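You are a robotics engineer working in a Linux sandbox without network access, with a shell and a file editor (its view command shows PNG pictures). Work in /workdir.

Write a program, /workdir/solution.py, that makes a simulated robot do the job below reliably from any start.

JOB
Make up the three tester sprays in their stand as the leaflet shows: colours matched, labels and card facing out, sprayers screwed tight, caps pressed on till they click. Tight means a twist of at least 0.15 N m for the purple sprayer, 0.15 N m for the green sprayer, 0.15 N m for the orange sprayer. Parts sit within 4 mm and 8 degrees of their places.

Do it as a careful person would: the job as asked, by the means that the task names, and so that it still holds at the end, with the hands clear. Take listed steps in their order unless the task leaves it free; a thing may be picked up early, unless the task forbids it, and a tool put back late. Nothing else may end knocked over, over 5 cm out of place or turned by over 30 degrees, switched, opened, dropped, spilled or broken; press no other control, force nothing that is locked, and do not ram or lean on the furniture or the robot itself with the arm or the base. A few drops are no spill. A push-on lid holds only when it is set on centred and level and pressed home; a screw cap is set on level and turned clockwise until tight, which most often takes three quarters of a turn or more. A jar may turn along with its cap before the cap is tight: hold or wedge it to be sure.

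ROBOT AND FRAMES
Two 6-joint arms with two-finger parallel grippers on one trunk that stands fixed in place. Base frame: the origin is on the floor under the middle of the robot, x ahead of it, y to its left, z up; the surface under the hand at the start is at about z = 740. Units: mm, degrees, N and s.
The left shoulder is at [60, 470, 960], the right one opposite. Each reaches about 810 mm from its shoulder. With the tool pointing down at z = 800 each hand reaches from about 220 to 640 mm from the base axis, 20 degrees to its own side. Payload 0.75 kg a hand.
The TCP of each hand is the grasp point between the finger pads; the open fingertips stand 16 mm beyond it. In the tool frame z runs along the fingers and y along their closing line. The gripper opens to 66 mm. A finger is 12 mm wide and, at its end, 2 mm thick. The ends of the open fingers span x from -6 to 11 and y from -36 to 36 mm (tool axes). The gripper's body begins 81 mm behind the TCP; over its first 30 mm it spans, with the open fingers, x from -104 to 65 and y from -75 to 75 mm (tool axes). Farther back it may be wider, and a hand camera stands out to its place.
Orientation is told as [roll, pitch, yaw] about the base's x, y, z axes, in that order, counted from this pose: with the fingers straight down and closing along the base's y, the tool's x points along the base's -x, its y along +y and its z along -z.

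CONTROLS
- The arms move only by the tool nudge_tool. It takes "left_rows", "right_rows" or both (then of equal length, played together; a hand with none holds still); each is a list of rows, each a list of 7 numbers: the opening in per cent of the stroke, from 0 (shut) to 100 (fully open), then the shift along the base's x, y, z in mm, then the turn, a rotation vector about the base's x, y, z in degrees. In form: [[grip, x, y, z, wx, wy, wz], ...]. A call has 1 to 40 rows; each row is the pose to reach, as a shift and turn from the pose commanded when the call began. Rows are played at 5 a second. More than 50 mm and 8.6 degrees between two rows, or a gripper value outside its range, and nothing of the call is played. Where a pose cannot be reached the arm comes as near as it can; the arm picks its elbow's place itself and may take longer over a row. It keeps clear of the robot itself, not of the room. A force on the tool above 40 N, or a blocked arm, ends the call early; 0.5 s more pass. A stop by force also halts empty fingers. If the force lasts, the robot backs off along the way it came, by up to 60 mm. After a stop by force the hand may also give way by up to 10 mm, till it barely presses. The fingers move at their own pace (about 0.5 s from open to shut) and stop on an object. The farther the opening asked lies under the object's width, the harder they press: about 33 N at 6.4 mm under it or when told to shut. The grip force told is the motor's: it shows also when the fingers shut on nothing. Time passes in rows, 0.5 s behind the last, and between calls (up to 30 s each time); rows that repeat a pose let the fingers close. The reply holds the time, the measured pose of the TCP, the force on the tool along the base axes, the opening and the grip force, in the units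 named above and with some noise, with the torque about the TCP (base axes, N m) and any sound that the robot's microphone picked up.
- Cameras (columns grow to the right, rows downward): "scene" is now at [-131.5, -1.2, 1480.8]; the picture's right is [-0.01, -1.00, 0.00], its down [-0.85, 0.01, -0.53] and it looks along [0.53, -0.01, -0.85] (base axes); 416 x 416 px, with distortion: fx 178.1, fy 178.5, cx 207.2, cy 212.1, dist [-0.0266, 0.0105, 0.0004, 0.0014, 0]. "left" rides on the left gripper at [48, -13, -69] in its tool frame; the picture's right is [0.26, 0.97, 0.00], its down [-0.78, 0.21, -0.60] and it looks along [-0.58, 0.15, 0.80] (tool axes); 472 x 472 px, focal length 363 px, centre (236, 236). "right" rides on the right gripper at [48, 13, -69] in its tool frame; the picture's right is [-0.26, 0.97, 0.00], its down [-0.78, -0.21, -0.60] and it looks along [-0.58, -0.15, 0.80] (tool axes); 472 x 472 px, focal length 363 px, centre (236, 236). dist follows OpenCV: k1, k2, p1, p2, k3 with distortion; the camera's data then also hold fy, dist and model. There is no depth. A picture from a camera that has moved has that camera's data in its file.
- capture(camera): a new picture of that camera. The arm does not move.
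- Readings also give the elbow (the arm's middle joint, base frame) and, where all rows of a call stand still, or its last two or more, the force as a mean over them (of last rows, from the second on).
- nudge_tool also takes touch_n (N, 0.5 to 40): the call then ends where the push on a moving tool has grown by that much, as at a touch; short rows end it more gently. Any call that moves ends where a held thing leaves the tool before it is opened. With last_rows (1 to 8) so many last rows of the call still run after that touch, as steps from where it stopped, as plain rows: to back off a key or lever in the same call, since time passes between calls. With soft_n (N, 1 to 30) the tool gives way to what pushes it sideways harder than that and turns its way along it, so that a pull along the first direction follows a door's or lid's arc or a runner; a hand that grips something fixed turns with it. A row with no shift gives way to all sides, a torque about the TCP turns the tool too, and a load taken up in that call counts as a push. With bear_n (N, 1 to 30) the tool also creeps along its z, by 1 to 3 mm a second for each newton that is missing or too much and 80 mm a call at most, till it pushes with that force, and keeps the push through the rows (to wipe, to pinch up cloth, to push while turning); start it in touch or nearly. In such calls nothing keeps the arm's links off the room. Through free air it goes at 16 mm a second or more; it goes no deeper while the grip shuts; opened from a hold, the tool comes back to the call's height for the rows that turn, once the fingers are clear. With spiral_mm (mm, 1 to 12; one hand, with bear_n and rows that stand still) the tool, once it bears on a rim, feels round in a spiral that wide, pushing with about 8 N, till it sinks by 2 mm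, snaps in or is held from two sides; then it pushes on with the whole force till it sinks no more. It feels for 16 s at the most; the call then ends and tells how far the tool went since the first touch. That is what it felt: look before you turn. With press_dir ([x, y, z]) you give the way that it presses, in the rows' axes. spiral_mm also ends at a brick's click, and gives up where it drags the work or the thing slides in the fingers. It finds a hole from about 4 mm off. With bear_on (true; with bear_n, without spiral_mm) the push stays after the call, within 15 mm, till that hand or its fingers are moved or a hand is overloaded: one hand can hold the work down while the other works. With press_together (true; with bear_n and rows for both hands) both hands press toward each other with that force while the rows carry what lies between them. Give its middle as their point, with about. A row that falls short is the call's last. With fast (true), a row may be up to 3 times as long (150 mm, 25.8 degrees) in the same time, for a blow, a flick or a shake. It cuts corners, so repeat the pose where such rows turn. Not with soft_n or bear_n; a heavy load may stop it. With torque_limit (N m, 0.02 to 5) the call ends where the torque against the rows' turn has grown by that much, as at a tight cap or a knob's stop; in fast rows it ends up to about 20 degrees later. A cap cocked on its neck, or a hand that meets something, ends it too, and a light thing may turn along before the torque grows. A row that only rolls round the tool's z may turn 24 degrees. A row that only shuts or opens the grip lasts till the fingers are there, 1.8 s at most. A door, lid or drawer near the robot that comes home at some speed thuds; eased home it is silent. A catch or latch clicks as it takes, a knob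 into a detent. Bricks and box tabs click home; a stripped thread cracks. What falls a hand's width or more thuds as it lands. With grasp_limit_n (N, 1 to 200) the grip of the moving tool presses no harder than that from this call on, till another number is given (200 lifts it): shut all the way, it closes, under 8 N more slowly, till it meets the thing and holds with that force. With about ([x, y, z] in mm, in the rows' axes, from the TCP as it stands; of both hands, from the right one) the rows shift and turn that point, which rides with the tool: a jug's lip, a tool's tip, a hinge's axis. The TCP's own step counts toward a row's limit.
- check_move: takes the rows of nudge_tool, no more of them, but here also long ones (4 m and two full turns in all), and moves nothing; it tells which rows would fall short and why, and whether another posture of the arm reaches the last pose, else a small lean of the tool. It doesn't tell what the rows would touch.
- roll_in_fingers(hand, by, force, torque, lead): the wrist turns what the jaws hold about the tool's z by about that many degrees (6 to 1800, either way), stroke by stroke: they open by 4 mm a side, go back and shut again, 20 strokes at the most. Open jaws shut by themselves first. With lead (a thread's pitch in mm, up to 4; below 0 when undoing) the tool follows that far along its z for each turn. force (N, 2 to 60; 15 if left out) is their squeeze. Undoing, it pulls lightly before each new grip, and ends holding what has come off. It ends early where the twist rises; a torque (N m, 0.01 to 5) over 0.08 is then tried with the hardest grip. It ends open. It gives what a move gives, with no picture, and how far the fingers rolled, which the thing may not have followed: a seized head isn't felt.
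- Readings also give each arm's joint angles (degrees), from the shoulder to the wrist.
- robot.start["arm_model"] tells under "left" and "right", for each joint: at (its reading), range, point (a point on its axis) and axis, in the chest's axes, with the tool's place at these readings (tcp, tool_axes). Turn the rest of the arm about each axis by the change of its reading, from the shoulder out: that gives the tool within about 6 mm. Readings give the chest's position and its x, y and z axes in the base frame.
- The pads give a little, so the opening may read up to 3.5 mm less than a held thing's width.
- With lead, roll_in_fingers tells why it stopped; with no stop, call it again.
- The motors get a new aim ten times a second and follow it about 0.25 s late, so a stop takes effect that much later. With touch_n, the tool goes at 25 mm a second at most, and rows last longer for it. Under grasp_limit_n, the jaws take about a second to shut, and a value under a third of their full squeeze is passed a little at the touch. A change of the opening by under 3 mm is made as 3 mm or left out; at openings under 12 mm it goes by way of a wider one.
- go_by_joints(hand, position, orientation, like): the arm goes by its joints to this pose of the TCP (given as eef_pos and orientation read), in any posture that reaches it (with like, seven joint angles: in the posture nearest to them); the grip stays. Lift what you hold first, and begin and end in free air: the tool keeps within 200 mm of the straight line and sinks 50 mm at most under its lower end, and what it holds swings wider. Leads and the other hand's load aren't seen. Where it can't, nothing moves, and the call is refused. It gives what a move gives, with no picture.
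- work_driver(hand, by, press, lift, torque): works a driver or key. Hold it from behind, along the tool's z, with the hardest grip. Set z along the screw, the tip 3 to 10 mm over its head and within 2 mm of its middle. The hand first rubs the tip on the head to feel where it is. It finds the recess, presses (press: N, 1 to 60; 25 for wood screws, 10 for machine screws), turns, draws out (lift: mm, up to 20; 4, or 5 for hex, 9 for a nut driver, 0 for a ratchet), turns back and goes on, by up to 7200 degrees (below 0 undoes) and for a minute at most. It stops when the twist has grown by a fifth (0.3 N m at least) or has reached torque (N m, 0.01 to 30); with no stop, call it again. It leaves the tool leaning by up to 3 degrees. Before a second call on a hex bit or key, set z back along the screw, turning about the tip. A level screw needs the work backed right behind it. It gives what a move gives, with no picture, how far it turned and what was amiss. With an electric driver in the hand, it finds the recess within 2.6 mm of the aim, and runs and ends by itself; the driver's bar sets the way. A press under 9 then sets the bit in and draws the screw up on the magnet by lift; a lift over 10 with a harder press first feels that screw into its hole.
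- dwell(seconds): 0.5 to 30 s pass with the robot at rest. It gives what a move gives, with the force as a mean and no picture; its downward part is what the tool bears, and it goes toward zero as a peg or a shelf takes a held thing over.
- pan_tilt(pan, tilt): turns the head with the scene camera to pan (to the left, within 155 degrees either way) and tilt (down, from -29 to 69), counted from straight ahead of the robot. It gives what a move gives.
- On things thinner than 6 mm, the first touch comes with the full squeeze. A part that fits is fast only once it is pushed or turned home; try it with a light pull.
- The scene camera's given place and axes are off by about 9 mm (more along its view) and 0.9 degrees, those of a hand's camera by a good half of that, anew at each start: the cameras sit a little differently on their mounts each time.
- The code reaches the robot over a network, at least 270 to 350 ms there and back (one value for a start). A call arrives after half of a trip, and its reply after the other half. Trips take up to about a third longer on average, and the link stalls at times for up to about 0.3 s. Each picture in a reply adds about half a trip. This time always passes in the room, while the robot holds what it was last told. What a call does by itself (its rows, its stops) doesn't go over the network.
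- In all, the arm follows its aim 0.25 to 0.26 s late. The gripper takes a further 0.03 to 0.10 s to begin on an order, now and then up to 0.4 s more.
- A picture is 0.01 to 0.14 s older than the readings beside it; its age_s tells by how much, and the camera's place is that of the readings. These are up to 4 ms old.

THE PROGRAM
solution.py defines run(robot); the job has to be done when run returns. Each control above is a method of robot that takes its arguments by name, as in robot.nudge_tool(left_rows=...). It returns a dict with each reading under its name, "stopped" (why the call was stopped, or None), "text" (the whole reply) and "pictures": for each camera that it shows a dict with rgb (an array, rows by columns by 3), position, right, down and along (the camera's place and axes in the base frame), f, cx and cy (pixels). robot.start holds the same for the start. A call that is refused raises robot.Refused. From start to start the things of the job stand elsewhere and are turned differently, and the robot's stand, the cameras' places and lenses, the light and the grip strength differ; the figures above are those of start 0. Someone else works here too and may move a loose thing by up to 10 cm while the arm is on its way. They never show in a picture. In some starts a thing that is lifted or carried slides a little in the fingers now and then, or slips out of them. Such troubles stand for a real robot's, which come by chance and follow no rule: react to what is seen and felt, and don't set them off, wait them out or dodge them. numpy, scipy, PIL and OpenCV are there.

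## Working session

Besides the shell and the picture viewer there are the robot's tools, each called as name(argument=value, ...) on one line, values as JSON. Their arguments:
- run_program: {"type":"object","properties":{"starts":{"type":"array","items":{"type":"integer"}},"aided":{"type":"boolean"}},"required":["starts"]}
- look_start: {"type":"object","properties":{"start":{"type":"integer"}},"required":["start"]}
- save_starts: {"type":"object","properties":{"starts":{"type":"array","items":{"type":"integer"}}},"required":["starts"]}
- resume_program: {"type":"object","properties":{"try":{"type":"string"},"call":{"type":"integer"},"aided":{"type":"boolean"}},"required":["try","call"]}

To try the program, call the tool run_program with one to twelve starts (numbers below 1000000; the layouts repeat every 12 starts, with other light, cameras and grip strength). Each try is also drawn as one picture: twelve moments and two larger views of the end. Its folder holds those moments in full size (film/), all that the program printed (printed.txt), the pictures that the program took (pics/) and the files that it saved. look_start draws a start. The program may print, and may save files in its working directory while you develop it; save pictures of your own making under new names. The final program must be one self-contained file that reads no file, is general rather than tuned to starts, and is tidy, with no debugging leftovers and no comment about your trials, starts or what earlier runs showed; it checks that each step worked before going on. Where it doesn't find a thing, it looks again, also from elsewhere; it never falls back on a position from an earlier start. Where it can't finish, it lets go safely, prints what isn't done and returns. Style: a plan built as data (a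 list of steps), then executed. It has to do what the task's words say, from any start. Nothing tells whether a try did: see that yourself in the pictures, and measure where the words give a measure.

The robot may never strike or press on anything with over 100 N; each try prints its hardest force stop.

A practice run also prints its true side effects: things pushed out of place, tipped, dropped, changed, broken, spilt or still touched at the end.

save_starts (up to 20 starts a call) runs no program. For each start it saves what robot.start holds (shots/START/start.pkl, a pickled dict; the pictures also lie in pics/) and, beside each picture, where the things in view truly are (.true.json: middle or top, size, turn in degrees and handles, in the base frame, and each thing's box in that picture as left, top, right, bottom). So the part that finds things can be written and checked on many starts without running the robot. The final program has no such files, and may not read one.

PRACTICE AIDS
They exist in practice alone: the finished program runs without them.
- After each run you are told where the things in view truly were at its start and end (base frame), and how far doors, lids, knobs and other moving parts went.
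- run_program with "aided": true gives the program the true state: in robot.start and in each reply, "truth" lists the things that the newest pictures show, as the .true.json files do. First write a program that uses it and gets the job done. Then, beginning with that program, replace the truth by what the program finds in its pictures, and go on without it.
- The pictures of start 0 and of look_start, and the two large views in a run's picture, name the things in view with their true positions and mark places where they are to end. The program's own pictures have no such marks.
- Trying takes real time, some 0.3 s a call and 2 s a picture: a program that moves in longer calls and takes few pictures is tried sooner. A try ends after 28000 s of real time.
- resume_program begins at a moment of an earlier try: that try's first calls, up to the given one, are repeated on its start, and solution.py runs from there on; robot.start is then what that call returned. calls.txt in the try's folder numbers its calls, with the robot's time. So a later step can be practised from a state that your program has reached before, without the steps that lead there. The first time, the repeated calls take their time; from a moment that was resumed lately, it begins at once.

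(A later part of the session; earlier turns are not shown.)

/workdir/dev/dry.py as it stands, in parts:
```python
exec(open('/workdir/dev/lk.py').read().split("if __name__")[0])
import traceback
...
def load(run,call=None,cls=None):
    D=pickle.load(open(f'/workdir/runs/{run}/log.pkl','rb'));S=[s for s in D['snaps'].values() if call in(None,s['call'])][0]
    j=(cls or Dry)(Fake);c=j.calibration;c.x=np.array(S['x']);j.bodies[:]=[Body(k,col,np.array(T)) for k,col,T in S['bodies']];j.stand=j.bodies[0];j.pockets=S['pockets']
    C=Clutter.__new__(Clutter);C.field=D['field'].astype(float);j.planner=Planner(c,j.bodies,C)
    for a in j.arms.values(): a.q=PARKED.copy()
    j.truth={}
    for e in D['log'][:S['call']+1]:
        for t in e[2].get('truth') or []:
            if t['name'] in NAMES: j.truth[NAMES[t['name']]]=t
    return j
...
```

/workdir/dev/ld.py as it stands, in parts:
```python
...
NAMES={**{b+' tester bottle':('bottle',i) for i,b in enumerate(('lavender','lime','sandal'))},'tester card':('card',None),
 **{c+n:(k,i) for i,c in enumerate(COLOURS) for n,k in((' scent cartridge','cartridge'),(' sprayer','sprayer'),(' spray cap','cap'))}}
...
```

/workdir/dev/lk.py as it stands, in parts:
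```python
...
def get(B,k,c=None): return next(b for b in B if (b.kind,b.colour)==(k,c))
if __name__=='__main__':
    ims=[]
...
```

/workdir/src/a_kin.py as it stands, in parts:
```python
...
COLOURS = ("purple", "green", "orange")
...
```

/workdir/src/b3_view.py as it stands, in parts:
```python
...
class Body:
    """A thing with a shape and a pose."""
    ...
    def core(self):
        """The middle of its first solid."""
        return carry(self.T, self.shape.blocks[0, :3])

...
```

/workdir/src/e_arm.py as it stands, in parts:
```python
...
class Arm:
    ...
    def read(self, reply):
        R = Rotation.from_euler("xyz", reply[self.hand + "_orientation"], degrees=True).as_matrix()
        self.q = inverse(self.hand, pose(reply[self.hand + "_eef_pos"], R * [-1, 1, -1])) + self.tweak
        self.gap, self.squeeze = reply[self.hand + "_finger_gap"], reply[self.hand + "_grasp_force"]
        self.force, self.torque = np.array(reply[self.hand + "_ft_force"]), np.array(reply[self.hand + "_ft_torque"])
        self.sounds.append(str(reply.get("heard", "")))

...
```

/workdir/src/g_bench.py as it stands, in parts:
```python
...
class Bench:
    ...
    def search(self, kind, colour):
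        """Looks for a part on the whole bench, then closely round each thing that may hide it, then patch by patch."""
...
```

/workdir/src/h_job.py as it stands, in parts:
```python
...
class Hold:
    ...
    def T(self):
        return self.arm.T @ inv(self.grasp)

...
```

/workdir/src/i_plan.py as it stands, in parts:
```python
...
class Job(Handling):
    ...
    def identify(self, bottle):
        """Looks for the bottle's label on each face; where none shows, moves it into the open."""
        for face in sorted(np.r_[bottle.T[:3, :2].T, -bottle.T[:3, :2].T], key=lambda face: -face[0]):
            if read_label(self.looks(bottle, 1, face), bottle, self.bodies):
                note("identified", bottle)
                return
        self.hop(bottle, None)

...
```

```bash
cd /workdir; cp -r src bak/src_017; grep -v -e ' down ' runs/017_start60/out.txt | cut -c1-210 | head -90; for s in 60 67 71; do echo "--- $s"; grep -B4 -A3 Setback runs/017_start$s/out.txt | cut -c1-220; done
```

```text
[64] card card merit=2.08
== 64 survey t=122
[64] route orange sprayer cost=6.09 hand=right lean=90.00 to=[ 281.9 -100.   755.4]
[68] approach orange sprayer score=0.64 moved=[-0.4  0.2  0.8  0.9 -1.3  1.4] TRUE mine-[-0.8  1.3  0.4] tilt 90/90.7 yaw -145
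[73] measure orange sprayer k=0 score=0.47 both=0 moved=[-0.2 -0.  -0.3 -0.  -1.2  0.1] shift=[0. 0. 0.] gap=30.00 TRUE mine-[-0.3  0.8  0.8] tilt 90/91.8 yaw -77
[75] measure orange sprayer k=0 score=0.48 both=0 moved=[-0.1  0.   0.5  0.   0.2 -0. ] shift=[0. 0. 0.] gap=30.00 TRUE mine-[-0.8  1.   1.8] tilt 89/90.2 yaw 19
[79] measure orange sprayer k=0 score=0.53 both=0 moved=[ 0.1  0.1 -0.1  0.   0.4 -0.5] shift=[0. 0. 0.] gap=30.00 TRUE mine-[-0.9  1.   1.6] tilt 89/89.9 yaw 26
[79] seated orange sprayer miss=[0.4 0.9 1.2] TRUE mine-[-0.9  1.   1.6] tilt 89/89.9 yaw 26
[83] put orange sprayer score=0.24 off=[ 1.1 -1.7 -3.3] lean=1.52 TRUE mine-[-0.2  5.2 -2.9] tilt 90/90.7 yaw -90
Setback: the orange sprayer did not stay where it was put.
== 91 recovered t=199
[98] locate orange sprayer score=0.36 TRUE mine-[ 0.3  2.5 -2.3] tilt 90/93.2 yaw -90
[98] spotted orange sprayer  TRUE mine-[-0.5  1.   1.6] tilt 90/90.5 yaw -90
== 98 make_room sprayer 2 t=218
[98] route purple bottle cost=6.51 hand=left lean=30.00 to=[549.   16.2 746. ] TRUE mine-[-1.   0.7  0.5] tilt 0/0.1 yaw -134/-134
[104] approach purple bottle score=0.77 moved=[-0.2 -0.6  0.  -0.6 -0.  -1.2] TRUE mine-[-1.2  0.6  0.5] tilt 0/0.6 yaw -134/-135
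[109] measure purple bottle k=0 score=0.92 both=0 moved=[-4.8  0.2  3.1  1.  -0.2  1.9] shift=[0. 0. 0.] gap=21.50 TRUE mine-[-1.3  1.1  0.6] tilt 0/0.7 yaw -136/-137
[113] measure purple bottle k=0 score=0.85 both=[0.76, 0.78] moved=[ 0.3 -0.2  0.   0.1  0.2 -0. ] shift=[ 0.   0.1 -0.3] gap=21.50 TRUE mine-[-0.6  2.   0.3] tilt 0/0.2 yaw -89/-90
[119] measure purple bottle k=0 score=0.89 both=[0.81, 0.77] moved=[ 0.1  0.  -0.  -0.   0.   0. ] shift=[-0.1  0.2 -0.1] gap=21.50 TRUE mine-[-1.1  2.1  0.2] tilt 1/0.4 yaw -89/-90
[129] measure purple bottle k=0 score=0.87 both=[0.79, 0.77] moved=[ 0.4 -0.  -0.3 -0.   0.3 -0.1] shift=[ 0.1 -0.2 -0.1] gap=21.50 TRUE mine-[-1.2  1.3  0.2] tilt 0/0.1 yaw -89/-90
[129] seated purple bottle miss=[ 0.6 -0.7  0.3] TRUE mine-[-1.2  1.3  0.2] tilt 0/0.1 yaw -89/-90
[134] put purple bottle score=0.83 off=[ 0.1 -0.6  0.5] lean=0.40 TRUE mine-[-1.6  1.7  0.5] tilt 0/0.4 yaw -89/-88
== 134 place bottle 0 t=284
[134] route green bottle cost=8.74 hand=left lean=50.00 to=[549.  -58.8 746. ] TRUE mine-[-1.   1.5 -0.1] tilt 0/0.3 yaw 11/11
[139] approach green bottle score=0.85 moved=[ 0.2  0.5 -0.2  0.2 -0.4 -0.4] TRUE mine-[-1.1  1.8 -0.4] tilt 0/0.5 yaw 11/10
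[146] measure green bottle k=0 score=0.85 both=0 moved=[ 0.5  0.5 -0.1 -4.   0.6 -3.1] shift=[0. 0. 0.] gap=21.50 TRUE mine-[-1.5  1.9 -0.9] tilt 0/0.3 yaw 17/15
[151] measure green bottle k=0 score=0.86 both=[0.79, 0.77] moved=[ 0.4 -0.1 -0.4 -0.2  0.2 -0.2] shift=[-0.3 -0.2 -0.3] gap=21.50 TRUE mine-[-0.3  1.3 -0.1] tilt 0/0.2 yaw -89/-90
[157] measure green bottle k=0 score=0.87 both=[0.79, 0.77] moved=[ 0.1 -0.2 -0.3  0.2  0.1  0. ] shift=[-0.4 -0.1 -0.3] gap=21.50 TRUE mine-[-1.   1.9  0. ] tilt 0/0.3 yaw -89/-90
[167] measure green bottle k=0 score=0.84 both=[0.76, 0.74] moved=[ 0.9 -0.3 -1.1  0.6  1.   0.2] shift=[-0.3 -0.  -0.2] gap=21.50 TRUE mine-[-0.9  1.2 -0.1] tilt 0/0.7 yaw -89/-90
[167] seated green bottle miss=[-0.  -0.6  0.2] TRUE mine-[-0.9  1.2 -0.1] tilt 0/0.7 yaw -89/-90
[172] put green bottle score=0.85 off=[0.6 0.6 0.3] lean=0.32 TRUE mine-[-1.4  2.6  0.3] tilt 0/0.3 yaw -89/-88
== 172 place bottle 1 t=352
[172] route orange bottle cost=11.15 hand=left lean=0.00 to=[270.  20. 740.] TRUE mine-[-0.8  1.4  1.2] tilt 0/0.3 yaw 84/83
[177] approach orange bottle score=0.80 moved=[ 0.4 -0.2 -0.9 -0.3 -0.3  1. ] TRUE mine-[-0.6  1.5  0.3] tilt 0/0.2 yaw 84/84
[184] measure orange bottle k=0 score=0.81 both=0 moved=[ 1.7  0.5  0.  -0.2 -0.1  0.2] shift=[0. 0. 0.] gap=20.90 TRUE mine-[-0.4  1.5  0.1] tilt 0/0.3 yaw 85/84
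[187] measure orange bottle k=0 score=0.88 both=0 moved=[ 0.2 -0.3 -0.2  0.2  0.1 -0.2] shift=[0. 0. 0.] gap=20.90 TRUE mine-[-0.9  1.4  1.3] tilt 1/0.3 yaw -44/-45
[194] measure orange bottle k=0 score=0.91 both=0 moved=[-0.7 -0.5 -0.1  0.3 -0.5 -0.2] shift=[0. 0. 0.] gap=20.90 TRUE mine-[-1.   0.7  0.7] tilt 0/0.4 yaw -44/-45
[194] seated orange bottle miss=[ 0.7 -0.4  0.7] TRUE mine-[-1.   0.7  0.7] tilt 0/0.4 yaw -44/-45
[198] put orange bottle score=0.87 off=[ 0.7 -0.2  0.4] lean=0.25 TRUE mine-[-1.1  0.8  0.4] tilt 0/0.2 yaw -44/-45
[198] route orange bottle cost=5.59 hand=right lean=10.00 to=[ 549.  -133.8  746. ] TRUE mine-[-1.1  0.8  0.4] tilt 0/0.2 yaw -44/-45
[204] approach orange bottle score=0.68 moved=[ 0.9 -0.4  0.9 -0.  -0.3  0.3] TRUE mine-[-0.4  0.4  1.3] tilt 0/0.1 yaw -44/-45
[210] measure orange bottle k=0 score=0.81 both=0 moved=[-2.5 -0.4  0.6 -0.1 -0.2 -2.1] shift=[0. 0. 0.] gap=21.50 TRUE mine-[-0.8  0.9  1.1] tilt 1/0.5 yaw -42/-42
[214] measure orange bottle k=0 score=0.82 both=[0.73, 0.77] moved=[-0.1  0.3 -0.2 -0.3 -0.1 -0.6] shift=[-0.  -0.1 -0.2] gap=21.50 TRUE mine-[-1.4  1.4  0.5] tilt 0/0.3 yaw -89/-89
[220] measure orange bottle k=0 score=0.79 both=[0.74, 0.76] moved=[-0.  -0.  -0.   0.  -0.  -0.2] shift=[ 0.   0.1 -0.2] gap=21.50 TRUE mine-[-0.8  1.6  0.3] tilt 0/0.2 yaw -90/-90
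[230] measure orange bottle k=0 score=0.83 both=[0.76, 0.72] moved=[ 0.2 -0.  -0.   0.   0.2 -0. ] shift=[ 0.   0.2 -0.2] gap=21.50 TRUE mine-[-0.5  1.2  0.3] tilt 0/0.2 yaw -90/-90
[230] seated orange bottle miss=[0.5 1.  0.5] TRUE mine-[-0.5  1.2  0.3] tilt 0/0.2 yaw -90/-90
[235] put orange bottle score=0.72 off=[-0.4 -0.6  0.9] lean=0.26 TRUE mine-[-1.1  0.6  0.9] tilt 0/0.3 yaw -92/-91
== 235 place bottle 2 t=468
[235] route purple cartridge cost=9.55 hand=right lean=30.00 to=[549.3  15.7 801.8] TRUE mine-[-0.8  1.1  0.6] tilt 0/0.6 yaw -17
[240] approach purple cartridge score=0.59 moved=[-0.5 -0.6 -0.1  0.2 -0.1  0.1] TRUE mine-[-1.3  0.5  0.5] tilt 0/0.7 yaw -17
[247] measure purple cartridge k=0 score=0.46 both=0 moved=[-1.4 -0.4  1.9  0.3 -1.2 -0.2] shift=[0. 0. 0.] gap=20.70 TRUE mine-[-0.7  1.5 -0.2] tilt 1/2.6 yaw -16
[252] measure purple cartridge k=0 score=0.53 both=[0.47, 0.67] moved=[ 0.5 -0.6 -0.2  0.3  0.9 -0.2] shift=[ 0.6 -0.7 -1.3] gap=20.70 TRUE mine-[ 0.1  1.3 -0.3] tilt 2/0.8 yaw -16
[256] measure purple cartridge k=0 score=0.55 both=[0.46, 0.62] moved=[-0.1  0.4  0.3 -0.6 -0.   0.3] shift=[ 1.1 -0.4 -1.4] gap=20.70 TRUE mine-[-0.   1.8  0.1] tilt 1/0.6 yaw -16
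[265] measure purple cartridge k=0 score=0.55 both=[0.46, 0.62] moved=[ 0.   0.1 -0.1 -0.  -0.1  0. ] shift=[ 0.8 -0.6 -1.4] gap=20.70 TRUE mine-[ 0.3  0.9 -0.1] tilt 0/0.9 yaw -16
[271] measure purple cartridge k=0 score=0.57 both=[0.5, 0.61] moved=[ 0.8  1.2 -0.7 -1.1  0.6  0.4] shift=[-0.  -0.8 -0.1] gap=20.70 TRUE mine-[-1.3  1.5  0.2] tilt 1/1.2 yaw -17
[282] measure purple cartridge k=0 score=0.80 both=[0.69, 0.71] moved=[-0.2 -0.6  0.2  0.5 -0.3 -0.5] shift=[ 1.3 -0.1  0.1] gap=20.70 TRUE mine-[-1.4  0.9 -0.3] tilt 1/1.0 yaw -17
[282] seated purple cartridge miss=[0.3 0.3 1.7] TRUE mine-[-1.4  0.9 -0.3] tilt 1/1.0 yaw -17
[287] put purple cartridge score=0.79 off=[-1.8  0.1  1.1] lean=0.21 TRUE mine-[-1.6 -0.3  0.9] tilt 0/0.2 yaw -17
== 287 place cartridge 0 t=551
[287] route green cartridge cost=8.66 hand=right lean=20.00 to=[549.6 -58.4 801.8] TRUE mine-[-1.6  1.6  1. ] tilt 0/0.7 yaw 145
[293] approach green cartridge score=0.65 moved=[-0.2  0.   0.6 -0.7 -1.2  0.1] TRUE mine-[-2.2  2.   1.5] tilt 0/0.8 yaw 145
[299] measure green cartridge k=0 score=0.50 both=0 moved=[-1.5  0.1  1.6 -0.2 -0.9  0.1] shift=[0. 0. 0.] gap=20.30 TRUE mine-[-1.   0.6  0.7] tilt 0/1.9 yaw 145
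[304] measure green cartridge k=0 score=0.54 both=[0.46, 0.74] moved=[ 0.2  0.6 -0.1 -0.8 -0.3  0.3] shift=[ 0.5 -1.6  0.4] gap=20.30 TRUE mine-[-1.   1.2  0.1] tilt 2/0.8 yaw -140
[310] measure green cartridge k=0 score=0.58 both=[0.5, 0.7] moved=[ 0.1  0.1 -0.1 -0.1  0.3  0. ] shift=[ 0.3 -1.5 -0.1] gap=20.30 TRUE mine-[-0.6  1.8  0.4] tilt 2/0.6 yaw -140
[320] measure green cartridge k=0 score=0.83 both=[0.7, 0.67] moved=[ 0.7 -0.9 -0.3  1.2  0.2 -0.5] shift=[-0.4 -1.1  0.4] gap=19.90 TRUE mine-[-0.9  0.8  0.1] tilt 1/1.3 yaw -137
[320] seated green cartridge miss=[ 1.4 -0.   1.9] TRUE mine-[-0.9  0.8  0.1] tilt 1/1.3 yaw -137
[325] put green cartridge score=0.81 off=[ 0.1 -1.1  2.1] lean=0.32 TRUE mine-[-1.4  0.4  1.9] tilt 0/0.3 yaw -121
== 325 place cartridge 1 t=620
[325] route orange cartridge cost=17.68 hand=left lean=50.00 to=[270.  20. 740.] TRUE mine-[-0.7  1.5  1.2] tilt 0/1.1 yaw -148
[331] approach orange cartridge score=0.63 moved=[ 0.7 -0.  -1.6 -0.3 -0.6 -0.5] TRUE mine-[-0.2  1.6 -0.4] tilt 0/1.6 yaw -148
[339] measure orange cartridge k=0 score=0.61 both=0 moved=[ 0.2 -0.9 -1.3  0.7  4.3 -0.8] shift=[0. 0. 0.] gap=20.30 TRUE mine-[-1.   0.9 -0.4] tilt 1/3.2 yaw -149
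[341] measure orange cartridge k=0 score=0.60 both=0 moved=[ 0.  -0.1 -0.1 -0.2  0.2  0.3] shift=[0. 0. 0.] gap=20.30 TRUE mine-[-1.8  0.7  1.3] tilt 4/0.6 yaw 136
[348] measure orange cartridge k=0 score=0.62 both=0 moved=[ 0.3  0.  -0.3  0.   0.  -0.1] shift=[0. 0. 0.] gap=20.30 TRUE mine-[-2.1  1.2  1.6] tilt 3/0.6 yaw 136
[348] seated orange cartridge miss=[ 0.9 -2.   1.6] TRUE mine-[-2.1  1.2  1.6] tilt 3/0.6 yaw 136
[352] put orange cartridge score=0.70 off=[ 2.8 -0.9  1.6] lean=0.53 TRUE mine-[-0.4  3.   1.6] tilt 0/0.5 yaw 136
[352] route orange cartridge cost=7.93 hand=right lean=10.00 to=[ 548.8 -134.4  801.8] TRUE mine-[-0.4  3.   1.6] tilt 0/0.5 yaw 136
[358] approach orange cartridge score=0.64 moved=[-1.7 -1.9  0.8  0.8  0.4  0.4] TRUE mine-[-1.9  0.8  2.4] tilt 0/1.0 yaw 136
[365] measure orange cartridge k=0 score=0.46 both=0 moved=[ 0.6  0.   1.1  0.  -0.1 -0. ] shift=[0. 0. 0.] gap=20.10 TRUE mine-[-0.4  1.3  1.3] tilt 1/0.8 yaw 135
[369] measure orange cartridge k=0 score=0.66 both=[0.6, 0.69] moved=[ 0.2 -0.5  0.1  0.5  0.5 -0.1] shift=[ 0.4  0.4 -0.9] gap=20.10 TRUE mine-[-0.3  1.   0. ] tilt 1/0.4 yaw 105
[375] measure orange cartridge k=0 score=0.69 both=[0.62, 0.71] moved=[ 0.1 -0.2 -0.4  0.3 -0.1 -0. ] shift=[-0.3 -0.1 -0.4] gap=20.10 TRUE mine-[-1.1  0.4  0.7] tilt 1/0.4 yaw 105
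[386] measure orange cartridge k=0 score=0.92 both=[0.84, 0.79] moved=[ 1.1  1.4 -0.8 -1.6  1.   0.4] shift=[0.6 0.9 0.8] gap=20.10 TRUE mine-[-2.2  0.4  1.5] tilt 1/1.7 yaw 105
[386] seated orange cartridge miss=[-1.1  0.4  1. ] TRUE mine-[-2.2  0.4  1.5] tilt 1/1.7 yaw 105
[391] put orange cartridge score=0.85 off=[0.5 1.8 1.6] lean=0.31 TRUE mine-[-1.7  1.2  1.4] tilt 0/0.3 yaw 105
== 391 place cartridge 2 t=746
[391] route purple sprayer cost=8.47 hand=right lean=50.00 to=[547.4  15.7 826. ] TRUE mine-[-1.2  1.6  0.4] tilt 90/90.4 yaw -90
[397] approach purple sprayer score=0.62 moved=[-0.3  0.2 -0.1  0.3 -0.  -0. ] TRUE mine-[-1.5  1.8  0.3] tilt 90/90.7 yaw -90
[403] measure purple sprayer k=0 score=0.58 both=0 moved=[-0.9 -0.4 -0.3  0.3 -0.7 -0.5] shift=[0. 0. 0.] gap=30.00 TRUE mine-[-1.   1.7  0.3] tilt 90/90.1 yaw 176
[409] measure purple sprayer k=0 score=0.66 both=[0.58, 0.74] moved=[-0.1  0.2  0.2 -0.2  0.5  0.3] shift=[ 0.7  1.3 -0.9] gap=30.00 TRUE mine-[-1.2  1.1 -0.3] tilt 1/0.5 yaw -164
[415] measure purple sprayer k=0 score=0.67 both=[0.6, 0.69] moved=[-0. -0.  0.  0.  0. -0.] shift=[ 0.7  1.5 -0.9] gap=30.00 TRUE mine-[-0.5  0.7 -1. ] tilt 1/0.1 yaw -164
[429] measure purple sprayer k=0 score=0.69 both=[0.62, 0.93] moved=[ 0.1  0.  -0.2  0.1  1.3 -0.1] shift=[-0.4  1.6 -0.1] gap=30.00 TRUE mine-[-1.1  0.8 -0. ] tilt 0/1.2 yaw -163
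--- 60
[78] down  height=-2.50 off=[0.7 0.9 3.8] force=[-1.  -2.5  8.3]
[79] measure orange sprayer k=0 score=0.53 both=0 moved=[ 0.1  0.1 -0.1  0.   0.4 -0.5] shift=[0. 0. 0.] gap=30.00 TRUE mine-[-0.9  1.   1.6] tilt 89/89.9 yaw 26
[79] seated orange sprayer miss=[0.4 0.9 1.2] TRUE mine-[-0.9  1.   1.6] tilt 89/89.9 yaw 26
[83] put orange sprayer score=0.24 off=[ 1.1 -1.7 -3.3] lean=1.52 TRUE mine-[-0.2  5.2 -2.9] tilt 90/90.7 yaw -90
Setback: the orange sprayer did not stay where it was put.
== 91 recovered t=199
[98] locate orange sprayer score=0.36 TRUE mine-[ 0.3  2.5 -2.3] tilt 90/93.2 yaw -90
[98] spotted orange sprayer  TRUE mine-[-0.5  1.   1.6] tilt 90/90.5 yaw -90
--- 67
[182] seated orange bottle miss=[ 0.1 -3.3  1.8] TRUE mine-[1.2 1.  1.8] tilt 0/0.3 yaw -47/-45
[186] put orange bottle score=0.42 off=[ 1.6 -2.5 -6.9] lean=0.98 TRUE mine-[ 2.4 -0.2 -6.9] tilt 0/1.0 yaw -48/-48
[186] route orange bottle cost=5.65 hand=right lean=20.00 to=[ 550.3 -135.5  746. ] TRUE mine-[ 2.4 -0.2 -6.9] tilt 0/1.0 yaw -48/-48
[191] approach orange bottle score=0.35 moved=[-2.2 -2.3  6.   0.1  0.6  6.7] TRUE mine-[ 0.7 -2.6 -1. ] tilt 0/1.1 yaw -48/-41
Setback: the orange bottle is not as it was.
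== 199 recovered t=394
[206] locate orange bottle score=0.30 TRUE mine-[ 1.7 -0.9 -6.8] tilt 0/0.9 yaw -48/-50
[206] spotted bottle 
--
[812] screwed orange sprayer rise=-1.03 scores=[0.7, 0.82] TRUE mine-[ 0.2 -0.7  0.5] tilt 0/0.3 yaw 30
== 812 screw sprayer 2 t=1530
[812] route purple cap cost=7.94 hand=left lean=30.00 to=[551.2  15.6 849.8] TRUE mine-[ 1.7 -0.7  0.2] tilt 0/0.3 yaw 11
[819] approach purple cap score=0.27 moved=[-0.8 -1.6  2.   0.1 -0.1 -0. ] TRUE mine-[-56.1  49.7   2.1] tilt 0/0.5 yaw 11
Setback: the purple cap is not as it was.
== 827 recovered t=1567
[835] locate purple cap score=0.00 TRUE mine-[-55.3  51.3   0.2] tilt 0/0.3 yaw 11
[835] spotted purple cap  TRUE mine-[ 1.2 -1.2  0.1] tilt 0/2.8 yaw 11
--- 71
[83] down  height=-2.50 off=[0.9 0.9 2.4] force=[-0.1 -1.5  4.7]
[84] measure green sprayer k=0 score=0.61 both=0 moved=[ 0.   0.  -0.3 -0.   1.1 -0.2] shift=[0. 0. 0.] gap=2.90 TRUE mine-[ 2.5 -3.5  0.6] tilt 88/88.9 yaw -31
[84] seated green sprayer miss=[0.2 0.2 0.4] TRUE mine-[ 2.5 -3.5  0.6] tilt 88/88.9 yaw -31
[88] put green sprayer score=0.17 off=[-0.5  0.3 -0.6] lean=1.40 TRUE mine-[ 8.7 -6.4 -0.2] tilt 90/90.0 yaw -33
Setback: the green sprayer did not stay where it was put.
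== 96 recovered t=198
[102] locate green sprayer score=0.22 TRUE mine-[ 7.6 -4.5 -0.5] tilt 90/92.6 yaw -33
[102] spotted green sprayer  TRUE mine-[ 3.5 -2.9  0.3] tilt 90/89.9 yaw -33
--
[491] measure purple sprayer k=0 score=0.80 both=[0.73, 0.44] moved=[-0.  -0.2 -0.   0.1  0.3 -0.3] shift=[-0.7  0.8 -1.5] gap=29.20 TRUE mine-[ 5.2 -3.8 -0.1] tilt 1/0.5 yaw -166
[493] down  height=10.56 off=[ 0.2 -0.1  3.3] force=[0.8 0.2 2.3]
[494] down  height=4.56 off=[4.5 1.5 9.2] force=[-2.3 -3.4  6.1]
[497] measure purple sprayer k=0 score=0.78 both=[0.71, 0.29] moved=[ 0.5  0.5 -0.6 -0.1  0.5  0.6] shift=[-0.   0.2 -1.7] gap=29.20 TRUE mine-[ 3.4 -4.  -0.4] tilt 1/0.8 yaw -166
Setback: the purple sprayer does not go into its place.
[498] measure purple sprayer k=0 score=0.61 both=0 moved=[ 0.2 -0.  -0.3  0.   0.5 -0. ] shift=[0. 0. 0.] gap=29.20 TRUE mine-[ 3.9 -4.  -0.4] tilt 1/1.2 yaw -166
[504] measure purple sprayer k=0 score=0.48 both=0 moved=[ 2.1  0.1 -0.1 -0.2 -0.7  0.4] shift=[0. 0. 0.] gap=29.20 TRUE mine-[ 3.1 -4.2  1.6] tilt 87/89.4 yaw -42
[508] down  height=-2.00 off=[0.5 0.2 2.3] force=[-1.4 -3.   5.7]
```

View /workdir/runs/017_start71/film.png

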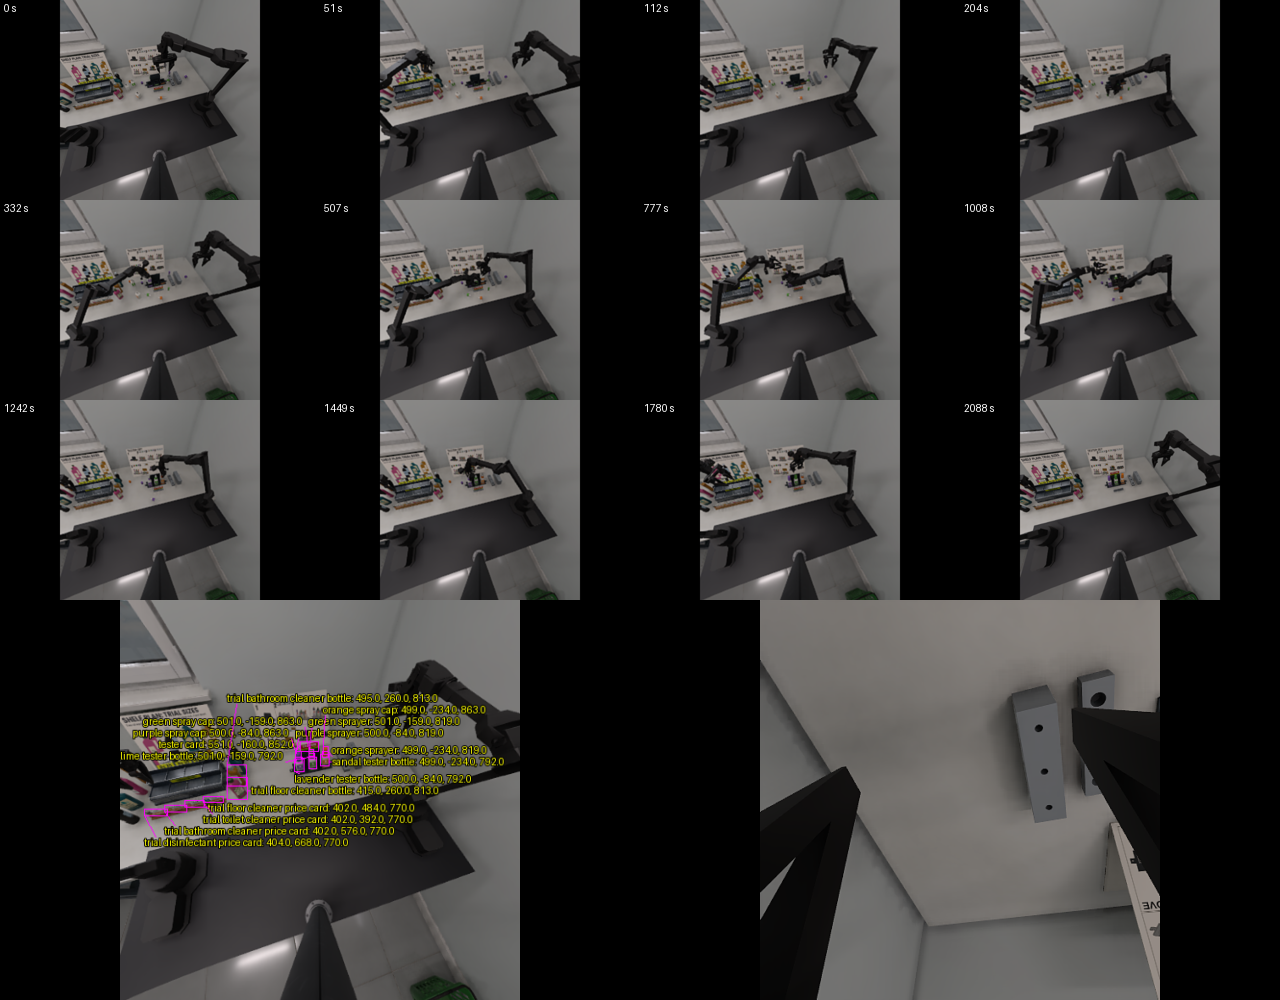

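```bash
cd /workdir && cat > dev/sm.py <<'EOF'
"""compact summary of dev logs: python3 dev/sm.py RUNPREFIX"""
import sys,glob,re,pickle
for d in sorted(glob.glob(f'/workdir/runs/{sys.argv[1]}*')):
    o=[];m=0;lo=9;jam=0
    for l in open(d+'/out.txt'):
        w=l.split()
        if not w: continue
        if 'Setback' in l: o.append('\n   !! '+l[9:].strip()+' ');continue
        if '>>' in l and 'go_by' not in l: o.append('{'+l.strip()[:90]+'}');continue
        if w[0][0]!='[' or len(w)<2: 
            if w[0]!='==': o.append(l.strip()[:150])
            continue
        k=w[1];g=lambda n:re.search(n+r'=(\[[^\]]*\]|\S+)',l).group(1)
        if k=='route': o.append(f"{w[0]}{w[2][0]}{w[3][:4] if w[2]!='card' else 'ard'}:{g('hand')[0]}{float(g('lean')):.0f}");m=0;lo=9
        elif k=='approach' and float(g('score'))<.5: o.append('ap'+g('score'))
        elif k=='measure':
            m+=1;lo=min(lo,float(g('score')))
            if g('k')!='0': o.append('slid'+g('k'))
        elif k=='put': o.append(f"m{m}"+(f"lo{lo}" if lo<.45 else '')+(f"p{g('score')}" if float(g('score'))<.55 else ''))
        elif k=='tight': o.append(f"T{g('n')}{g('last')}".replace(' ',''))
        elif k=='screwed': o.append('r'+g('rise'))
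        elif k=='heard': o.append(w[2])
        elif k=='inspect' and float(g('score'))<.5: o.append('in'+g('score'))
        elif k in('locate','spotted','lost','identified','last','loose','suspect'): o.append(w[0]+' '.join(w[1:5]))
    print(d[-12:],' '.join(o))
EOF
python3 dev/sm.py 017; python3 - <<'EOF'
import pickle,collections
D=pickle.load(open('/workdir/runs/017_start60/log.pkl','rb'));L=D['log'];T=collections.Counter();N=collections.Counter();S=collections.Counter();c=0
for a,b in zip(L,L[1:]):
    T[b[0]]+=b[3]-a[3];N[b[0]]+=1
    if 'clock' in b[2]: S[b[0]]+=b[2]['clock']-c;c=b[2]['clock']
print(T,N,S)
EOF
```

```text
/017_start60 [64]ospra:r90 m3p0.24 
   !! the orange sprayer did not stay where it was put.  [98]locate orange sprayer score=0.36 [98]spotted orange sprayer TRUE [98]pbott:l30 m4 [134]gbott:l50 m4 [172]obott:l0 m3 [198]obott:r10 m4 [235]pcart:r30 m6 [287]gcart:r20 m4 [325]ocart:l50 m3 [352]ocart:r10 m4 [391]pspra:r50 m16 T40.00[0.05,0.08,0.22,0.47] r-1.01 [589]gspra:r70 m16 T30.00[0.17,0.2,0.08,0.35] r-0.62 [773]ospra:r80 m4 T20.00[0.05,0.06,0.11,0.27] r-1.60 [880]pcap:l30 m4p0.54 snap [928]gcap:r20 m4p0.54 snap [980]ocap:r10 m4 snap [1032]card:r40 m4 in0.45
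/017_start67 [64]pbott:l30 slid8 m4lo0.37 [100]gbott:l90 [100]last resort green bottle m4 [125]gbott:r20 m4 [162]obott:l10 m3p0.42 [186]obott:r20 ap0.35 
   !! the orange bottle is not as it was.  [206]locate orange bottle score=0.30 [206]spotted bottle [216]identified orange bottle TRUE [216]obott:r20 m4 [254]pcart:r40 m6 [302]gcart:r20 m4 [340]ocart:r20 m4 [379]pspra:r50 m10 T40.00[0.06,0.06,0.16,0.35] r-1.05 [533]gspra:r60 m10 T30.00[0.04,0.06,0.1,0.58] r1.64 [679]ospra:r110 slid7 m3p0.37 [701]ospra:r50 ap0.39 m4 T20.00[0.06,0.05,0.13,0.28] r-1.03 [812]pcap:l30 ap0.27 
   !! the purple cap is not as it was.  [835]locate purple cap score=0.00 [835]spotted purple cap TRUE [835]gcap:r20 m4p0.51 snap [884]ocap:l30 m3 [908]ocap:r10 slid5 m4p0.53 snap [960]pcap:l30 m4 snap [1012]card:r40 ap0.47 m4
/017_start71 [64]gspra:r80 m3p0.17 
   !! the green sprayer did not stay where it was put.  [102]locate green sprayer score=0.22 [102]spotted green sprayer TRUE [114]bcost:l0 m3 [141]identified purple bottle TRUE [141]pbott:l40 m4 [179]gbott:l20 m3 [200]gbott:r10 m4 [232]obott:r20 m4 [269]pcart:r10 m4 [310]gcart:r0 m4 [349]ocart:r10 slid6 slid9 m4 [388]pspra:r70 
   !! the purple sprayer does not go into its place.  m19 [522]gspra:r70 m8 T0.00[0.06,0.06,0.11,0.39] r-0.28 [649]ospra:r60 m4 T0.00[0.04,0.04,0.14,0.33] r2.30 [755]pspra:r70 m4 T10.00[0.08,0.02,0.09,0.35] r-1.69 [861]pcap:l40 m4 snap [916]gcap:l170 [916]last resort green cap m4 [942]gcap:r10 m4p0.50 snap [998]ocap:l40 slid3 m3 [1022]ocap:r10 m4 snap [1072]card:r10 m4
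Counter({'nudge_tool': 2531.0253777503967, 'capture': 384.4173400402069, 'go_by_joints': 5.410982370376587}) Counter({'nudge_tool': 824, 'capture': 278, 'go_by_joints': 4}) Counter({'nudge_tool': 2102.2999999999997, 'go_by_joints': 5.799999999999988})
```

```bash
cd /workdir && sed -n '/\[4[2-9][0-9]\]/p' runs/017_start71/out.txt | cut -c1-215 | tail -42; grep -A22 'route card' runs/017_start71/out.txt | cut -c1-200
```

```text
[420] down  height=28.18 off=[-0.4 -0.8 -0.4] force=[-1.9 -2.7  1.8]
[421] down  height=15.24 off=[ 0.4  0.6 -0.2] force=[-1.4 -2.4  0.1]
[422] down  height=2.30 off=[3.  1.5 9.6] force=[-1.2 -2.4  7.2]
[425] measure purple sprayer k=0 score=0.78 both=[0.71, 0.0] moved=[-0.2  0.3 -0.3  0.   1.4  0.2] shift=[-0.  -0.  -0.1] gap=29.50 TRUE mine-[ 4.1 -4.1  0.1] tilt 1/1.5 yaw -171
[429] measure purple sprayer k=0 score=0.78 both=[0.71, 0.67] moved=[ 0.  -0.3  0.   0.1  0.1 -0.4] shift=[ 0.5  0.8 -1.6] gap=29.50 TRUE mine-[ 4.1 -4.2 -0.2] tilt 0/0.2 yaw -171
[432] down  height=9.86 off=[1.5 1.7 3.8] force=[-1.7 -3.3  2.9]
[433] down  height=3.86 off=[3.5 2.9 9.8] force=[-2.6 -2.2  7.7]
[436] measure purple sprayer k=0 score=0.78 both=[0.71, 0.27] moved=[-0.  -0.2  0.2  0.  -0.2 -0.2] shift=[ 0.   0.3 -1.5] gap=29.50 TRUE mine-[ 5.1 -4.3 -0.4] tilt 0/0.4 yaw -171
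[439] measure purple sprayer k=0 score=0.79 both=[0.72, 0.71] moved=[-0.2  0.1  0.2 -0.  -0.3  0.1] shift=[-0.3  1.1 -1.5] gap=29.50 TRUE mine-[ 5.3 -4.3 -0.5] tilt 0/0.2 yaw -171
[444] down  height=11.64 off=[1.3 0.9 2.3] force=[-0.9 -0.8  0.4]
[445] down  height=5.64 off=[2.6 2.  7.9] force=[-0.4 -1.   7.4]
[448] measure purple sprayer k=0 score=0.78 both=[0.71, 0.01] moved=[-0.   0.  -0.  -0.1  0.3  0.2] shift=[-0.  -0.   0.5] gap=29.50 TRUE mine-[ 4.8 -4.1 -0.3] tilt 0/0.4 yaw -171
[453] measure purple sprayer k=0 score=0.78 both=[0.71, 0.05] moved=[ 0.1 -0.1  0.   0.1 -0.3 -0.3] shift=[-1.5  1.1  0.8] gap=29.50 TRUE mine-[ 5.2 -4.3 -0.5] tilt 0/0.5 yaw -171
[456] down  height=11.58 off=[ 0.1 -0.4 -0.2] force=[-0.2 -0.1  1.2]
[457] down  height=5.58 off=[1.2 0.8 5.7] force=[-1.3 -2.8  4.4]
[460] measure purple sprayer k=0 score=0.77 both=[0.72, 0.78] moved=[-0.2  0.1  0.3 -0.1 -0.5  0.2] shift=[-1.4  1.8 -1.7] gap=29.50 TRUE mine-[ 5.3 -4.4 -0.6] tilt 0/0.5 yaw -171
[466] measure purple sprayer k=0 score=0.78 both=[0.71, 0.51] moved=[ 0.5  0.1 -0.8  0.   0.9 -0. ] shift=[ 0.   0.5 -1.4] gap=29.50 TRUE mine-[ 3.7 -4.  -0.8] tilt 1/0.8 yaw -171
[469] down  height=9.23 off=[2.  1.5 4.1] force=[-1.3 -2.3  3.1]
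[470] down  height=3.23 off=[3.5 2.  9.4] force=[-1.7 -2.3  7.3]
[473] measure purple sprayer k=0 score=0.79 both=[0.72, 0.0] moved=[-0.   0.2  0.  -0.2 -1.7  0.5] shift=[ 0. -0. -0.] gap=29.50 TRUE mine-[ 4.2 -4.2 -0.9] tilt 2/1.5 yaw -171
[479] measure purple sprayer k=0 score=0.81 both=[0.74, 0.76] moved=[-0.2 -0.2  0.3  0.1 -0.3 -0.3] shift=[-0.6  0.3 -1.5] gap=29.50 TRUE mine-[ 3.6 -5.  -0.1] tilt 0/0.4 yaw -170
[483] down  height=10.59 off=[1.  0.4 2.1] force=[-1.6 -1.5  1.5]
[484] down  height=4.59 off=[2.6 1.1 8. ] force=[-2.6 -1.1  6.9]
[487] measure purple sprayer k=0 score=0.82 both=[0.75, 0.52] moved=[-1.1  0.1 -0.2 -0.1 -0.4  0.3] shift=[ 0.4  0.6 -1.7] gap=29.20 TRUE mine-[ 5.5 -3.5 -0.8] tilt 0/0.5 yaw -166
[491] measure purple sprayer k=0 score=0.80 both=[0.73, 0.44] moved=[-0.  -0.2 -0.   0.1  0.3 -0.3] shift=[-0.7  0.8 -1.5] gap=29.20 TRUE mine-[ 5.2 -3.8 -0.1] tilt 1/0.5 yaw -166
[493] down  height=10.56 off=[ 0.2 -0.1  3.3] force=[0.8 0.2 2.3]
[494] down  height=4.56 off=[4.5 1.5 9.2] force=[-2.3 -3.4  6.1]
[497] measure purple sprayer k=0 score=0.78 both=[0.71, 0.29] moved=[ 0.5  0.5 -0.6 -0.1  0.5  0.6] shift=[-0.   0.2 -1.7] gap=29.20 TRUE mine-[ 3.4 -4.  -0.4] tilt 1/0.8 yaw -166
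[498] measure purple sprayer k=0 score=0.61 both=0 moved=[ 0.2 -0.  -0.3  0.   0.5 -0. ] shift=[0. 0. 0.] gap=29.20 TRUE mine-[ 3.9 -4.  -0.4] tilt 1/1.2 yaw -166
[1072] route card cost=6.07 hand=right lean=10.00 to=[ 554.3 -164.   823. ]
[1076] approach card score=0.73 moved=[ 0.6  0.8 -0.8  0.  -0.5  0.2] TRUE mine-[ 3.6 -2.8  0.4] tilt 2/1.0 yaw -90/-90
[1084] measure card k=0 score=0.82 both=0 moved=[-0.   0.2  0.1 -0.5 -0.1  0.1] shift=[0. 0. 0.] gap=0.70 TRUE mine-[ 3.9 -2.9  0.2] tilt 1/0.6 yaw -90/-90
[1089] measure card k=0 score=0.89 both=[0.81, 0.73] moved=[ 0.2 -0.2  0.3  0.2  0.  -0. ] shift=[ 0.3  0.2 -0.5] gap=0.70 TRUE mine-[ 4.  -3.6 -0.9] tilt 1/0.5 yaw -90/-90
[1095] measure card k=0 score=0.87 both=[0.79, 0.71] moved=[ 0.2 -0.   0.3 -0.1  0.1  0.1] shift=[ 0.1  0.3 -0.7] gap=0.70 TRUE mine-[ 3.2 -3.9 -1.1] tilt 0/0.1 yaw -90/-90
[1096] down  height=15.00 off=[-0.8 -0.5 -2.7] force=[ 2.7 -0.8  0.6]
[1097] down  height=9.00 off=[ 0.2 -0.2  2.4] force=[5.5 2.3 0.7]
[1098] down  height=3.25 off=[-0.2  0.7  0.7] force=[ 0.7 -0.4  1.2]
[1099] down  height=-2.50 off=[ 0.6 -0.1  3.4] force=[1.  2.  9.9]
[1101] measure card k=0 score=0.89 both=[0.82, 0.7] moved=[ 0.   0.7 -1.  -0.7  0.2  0.2] shift=[ 0.6  0.1 -0.9] gap=0.00 TRUE mine-[ 3.7 -4.1  0.1] tilt 0/0.6 yaw -90/-90
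[1101] seated card miss=[-0.5 -0.3  2.5] TRUE mine-[ 3.7 -4.1  0.1] tilt 0/0.6 yaw -90/-90
[1106] put card score=0.74 off=[ 0.3 -0.3  0.9] lean=0.14 TRUE mine-[ 3.6 -4.2 -0.6] tilt 0/0.1 yaw -90/-90
== 1106 place card None t=1996
[1113] inspect purple bottle score=0.75 off=[ 0.8  1.   0.7  0.2 -0.4  0.3] TRUE mine-[ 3.7 -4.1  0.7] tilt 0/0.4 yaw -89/-90
== 1113 inspect bottle 0 t=2020
[1117] inspect green bottle score=0.81 off=[ 1.7  1.6  1.1 -0.  -0.7 -0.7] TRUE mine-[ 3.2 -3.2  1.1] tilt 0/0.7 yaw -90/-91
== 1117 inspect bottle 1 t=2030
[1121] inspect orange bottle score=0.90 off=[-0.   0.5  0.2 -0.4 -0.3 -1.3] TRUE mine-[ 3.7 -4.1  0.2] tilt 0/0.5 yaw -90/-91
== 1121 inspect bottle 2 t=2039
[1125] inspect purple cap score=0.57 off=[-0.8  1.2  0.6  0.7 -1.2  0.1] TRUE mine-[ 2.2 -3.8 -0.1] tilt 0/1.3 yaw -149
== 1125 inspect cap 0 t=2050
[1130] inspect green cap score=0.59 off=[ 0.6  1.2  0.6  1.1 -0.7  0.1] TRUE mine-[ 2.6 -3.9 -0.1] tilt 0/1.3 yaw -26
== 1130 inspect cap 1 t=2062
```

```bash
cd /workdir && cat > /tmp/t1.py <<'EOF'
exec(open('/workdir/dev/lk.py').read().split("if __name__")[0])
def show(run,c,lo,hi):
    D=pickle.load(open(f'/workdir/runs/{run}/log.pkl','rb'));print(run,COLOURS[c]);last={}
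    for l in D['looks']:
        if lo<=l['call']<=hi and l['truth']:
            last.update({NAMES[t['name']]:t for t in l['truth'] if t['name'] in NAMES})
            if all((k,c) in last for k in('sprayer','bottle')) and l['call']-1 in [m['call'] for m in D['looks']]:
                s,b=last['sprayer',c],last['bottle',c];ca=last.get(('cartridge',c));B={(k,cc):T for k,cc,T in l['bodies']}
                print(l['call'],'spr-bot',np.subtract(s['centre'],b['centre'])-[0,0,27],'tilt',s['tilt'],'cart-bot',ca and np.subtract(ca['centre'],b['centre'])[:2],'mine cart-bot',Body('cartridge',c,B['cartridge',c]).core[:2]-B['bottle',c][:2,3],'bot',b['centre'][:2])
show('017_start71',0,400,500);show('017_start60',0,400,520);show('017_start60',1,595,700)
EOF
python3 /tmp/t1.py; python3 dev/lk.py 4 017_start71:428o,429o,435o,436o 017_start60:428o,429o
```

```text
017_start71 purple
405 spr-bot [-4.  2. 98.] tilt 1 cart-bot [-1.  0.] mine cart-bot [-1.89 -2.29] bot [500.0, -86.0]
411 spr-bot [-1.  0. 81.] tilt 0 cart-bot [-1.  0.] mine cart-bot [-1.89 -2.29] bot [500.0, -86.0]
425 spr-bot [-1.  0. 17.] tilt 1 cart-bot [-1.  0.] mine cart-bot [-1.89 -2.29] bot [500.0, -85.0]
429 spr-bot [-2. -1. 18.] tilt 0 cart-bot [-1. -1.] mine cart-bot [-1.89 -2.29] bot [500.0, -85.0]
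436 spr-bot [-3. -1. 17.] tilt 0 cart-bot [-1.  0.] mine cart-bot [-1.89 -2.29] bot [501.0, -84.0]
439 spr-bot [-3. -1. 18.] tilt 0 cart-bot [-1.  0.] mine cart-bot [-1.89 -2.29] bot [500.0, -85.0]
448 spr-bot [-3. -1. 17.] tilt 0 cart-bot [-2.  0.] mine cart-bot [-1.89 -2.29] bot [499.0, -85.0]
453 spr-bot [-1.  0. 19.] tilt 0 cart-bot [-1.  0.] mine cart-bot [-1.89 -2.29] bot [499.0, -85.0]
460 spr-bot [-3. -1. 19.] tilt 0 cart-bot [-2. -1.] mine cart-bot [-1.89 -2.29] bot [499.0, -84.0]
466 spr-bot [-3.  0. 15.] tilt 1 cart-bot [-3.  0.] mine cart-bot [-1.89 -2.29] bot [498.0, -84.0]
473 spr-bot [-3. -2. 15.] tilt 2 cart-bot [-2. -1.] mine cart-bot [-1.89 -2.29] bot [499.0, -85.0]
479 spr-bot [ 1. -1. 18.] tilt 0 cart-bot [ 0. -1.] mine cart-bot [-1.89 -2.29] bot [499.0, -85.0]
487 spr-bot [-3. -2. 18.] tilt 0 cart-bot [-1. -1.] mine cart-bot [-1.89 -2.29] bot [500.0, -85.0]
491 spr-bot [-2.  0. 17.] tilt 1 cart-bot [-1. -1.] mine cart-bot [-1.89 -2.29] bot [499.0, -85.0]
497 spr-bot [-3.  0. 16.] tilt 1 cart-bot [-2.  0.] mine cart-bot [-1.89 -2.29] bot [499.0, -84.0]
498 spr-bot [-3.  0. 16.] tilt 1 cart-bot [-1.  0.] mine cart-bot [-1.89 -2.29] bot [498.0, -84.0]
017_start60 purple
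409 spr-bot [  2.   0. 101.] tilt 1 cart-bot [0. 1.] mine cart-bot [-1.64  0.18] bot [549.0, 15.0]
415 spr-bot [-1.  0. 80.] tilt 1 cart-bot [0. 1.] mine cart-bot [-1.64  0.18] bot [549.0, 15.0]
429 spr-bot [-2.  1. 19.] tilt 0 cart-bot [-1.  1.] mine cart-bot [-1.64  0.18] bot [551.0, 16.0]
435 spr-bot [-2. -1. 15.] tilt 1 cart-bot [-1.  0.] mine cart-bot [-1.64  0.18] bot [550.0, 15.0]
442 spr-bot [-3.  0. 20.] tilt 1 cart-bot [-2.  0.] mine cart-bot [-1.64  0.18] bot [551.0, 16.0]
448 spr-bot [-1. -2. 16.] tilt 1 cart-bot [0. 0.] mine cart-bot [-1.64  0.18] bot [550.0, 15.0]
457 spr-bot [-2. -1. 18.] tilt 1 cart-bot [0. 0.] mine cart-bot [-1.64  0.18] bot [550.0, 15.0]
462 spr-bot [-1.  2. 17.] tilt 1 cart-bot [0. 1.] mine cart-bot [-1.64  0.18] bot [550.0, 15.0]
467 spr-bot [-2.  0. 18.] tilt 1 cart-bot [-1.  1.] mine cart-bot [-1.64  0.18] bot [551.0, 16.0]
472 spr-bot [-2.  1. 18.] tilt 1 cart-bot [-2.  0.] mine cart-bot [-1.64  0.18] bot [550.0, 16.0]
481 spr-bot [-2.  0. 16.] tilt 1 cart-bot [-1.  0.] mine cart-bot [-1.64  0.18] bot [549.0, 16.0]
485 spr-bot [ 2. -2. 20.] tilt 1 cart-bot [ 1. -1.] mine cart-bot [-1.64  0.18] bot [549.0, 16.0]
491 spr-bot [ 1. -1. 19.] tilt 1 cart-bot [ 1. -1.] mine cart-bot [-1.64  0.18] bot [549.0, 16.0]
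495 spr-bot [-2.  0. 14.] tilt 1 cart-bot [-1.  1.] mine cart-bot [-1.64  0.18] bot [549.0, 16.0]
503 spr-bot [0. 0. 5.] tilt 1 cart-bot [-2.  1.] mine cart-bot [-1.64  0.18] bot [550.0, 16.0]
508 spr-bot [0. 0. 5.] tilt 0 cart-bot [-3.  1.] mine cart-bot [-1.64  0.18] bot [551.0, 16.0]
017_start60 green
607 spr-bot [  2.   1. 100.] tilt 2 cart-bot [1. 0.] mine cart-bot [ 0.03 -1.36] bot [550.0, -60.0]
613 spr-bot [ 1. -1. 79.] tilt 1 cart-bot [1. 0.] mine cart-bot [ 0.03 -1.36] bot [550.0, -60.0]
627 spr-bot [-1. -1. 17.] tilt 5 cart-bot [-1. -1.] mine cart-bot [ 0.03 -1.36] bot [549.0, -59.0]
630 spr-bot [ 1. -2. 20.] tilt 1 cart-bot [ 0. -1.] mine cart-bot [ 0.03 -1.36] bot [549.0, -59.0]
636 spr-bot [ 2. -2. 16.] tilt 1 cart-bot [ 1. -1.] mine cart-bot [ 0.03 -1.36] bot [549.0, -60.0]
639 spr-bot [ 0. -2. 17.] tilt 0 cart-bot [ 1. -1.] mine cart-bot [ 0.03 -1.36] bot [549.0, -60.0]
646 spr-bot [ 1. -2. 16.] tilt 1 cart-bot [ 1. -1.] mine cart-bot [ 0.03 -1.36] bot [549.0, -61.0]
651 spr-bot [ 3.  1. 18.] tilt 1 cart-bot [2. 0.] mine cart-bot [ 0.03 -1.36] bot [549.0, -61.0]
657 spr-bot [ 0. -1. 17.] tilt 1 cart-bot [ 1. -1.] mine cart-bot [ 0.03 -1.36] bot [551.0, -59.0]
660 spr-bot [-2. -2. 17.] tilt 1 cart-bot [-1. -1.] mine cart-bot [ 0.03 -1.36] bot [551.0, -60.0]
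669 spr-bot [-1. -2. 16.] tilt 0 cart-bot [-1. -1.] mine cart-bot [ 0.03 -1.36] bot [551.0, -60.0]
674 spr-bot [ 1. -1. 17.] tilt 0 cart-bot [-1. -1.] mine cart-bot [ 0.03 -1.36] bot [551.0, -60.0]
680 spr-bot [ 0. -2. 17.] tilt 1 cart-bot [ 0. -1.] mine cart-bot [ 0.03 -1.36] bot [551.0, -60.0]
686 spr-bot [-2.  1. 16.] tilt 1 cart-bot [-1.  0.] mine cart-bot [ 0.03 -1.36] bot [551.0, -60.0]
695 spr-bot [1. 0. 5.] tilt 0 cart-bot [0. 0.] mine cart-bot [ 0.03 -1.36] bot [550.0, -60.0]
700 spr-bot [0. 0. 5.] tilt 0 cart-bot [-1. -1.] mine cart-bot [ 0.03 -1.36] bot [550.0, -59.0]
```

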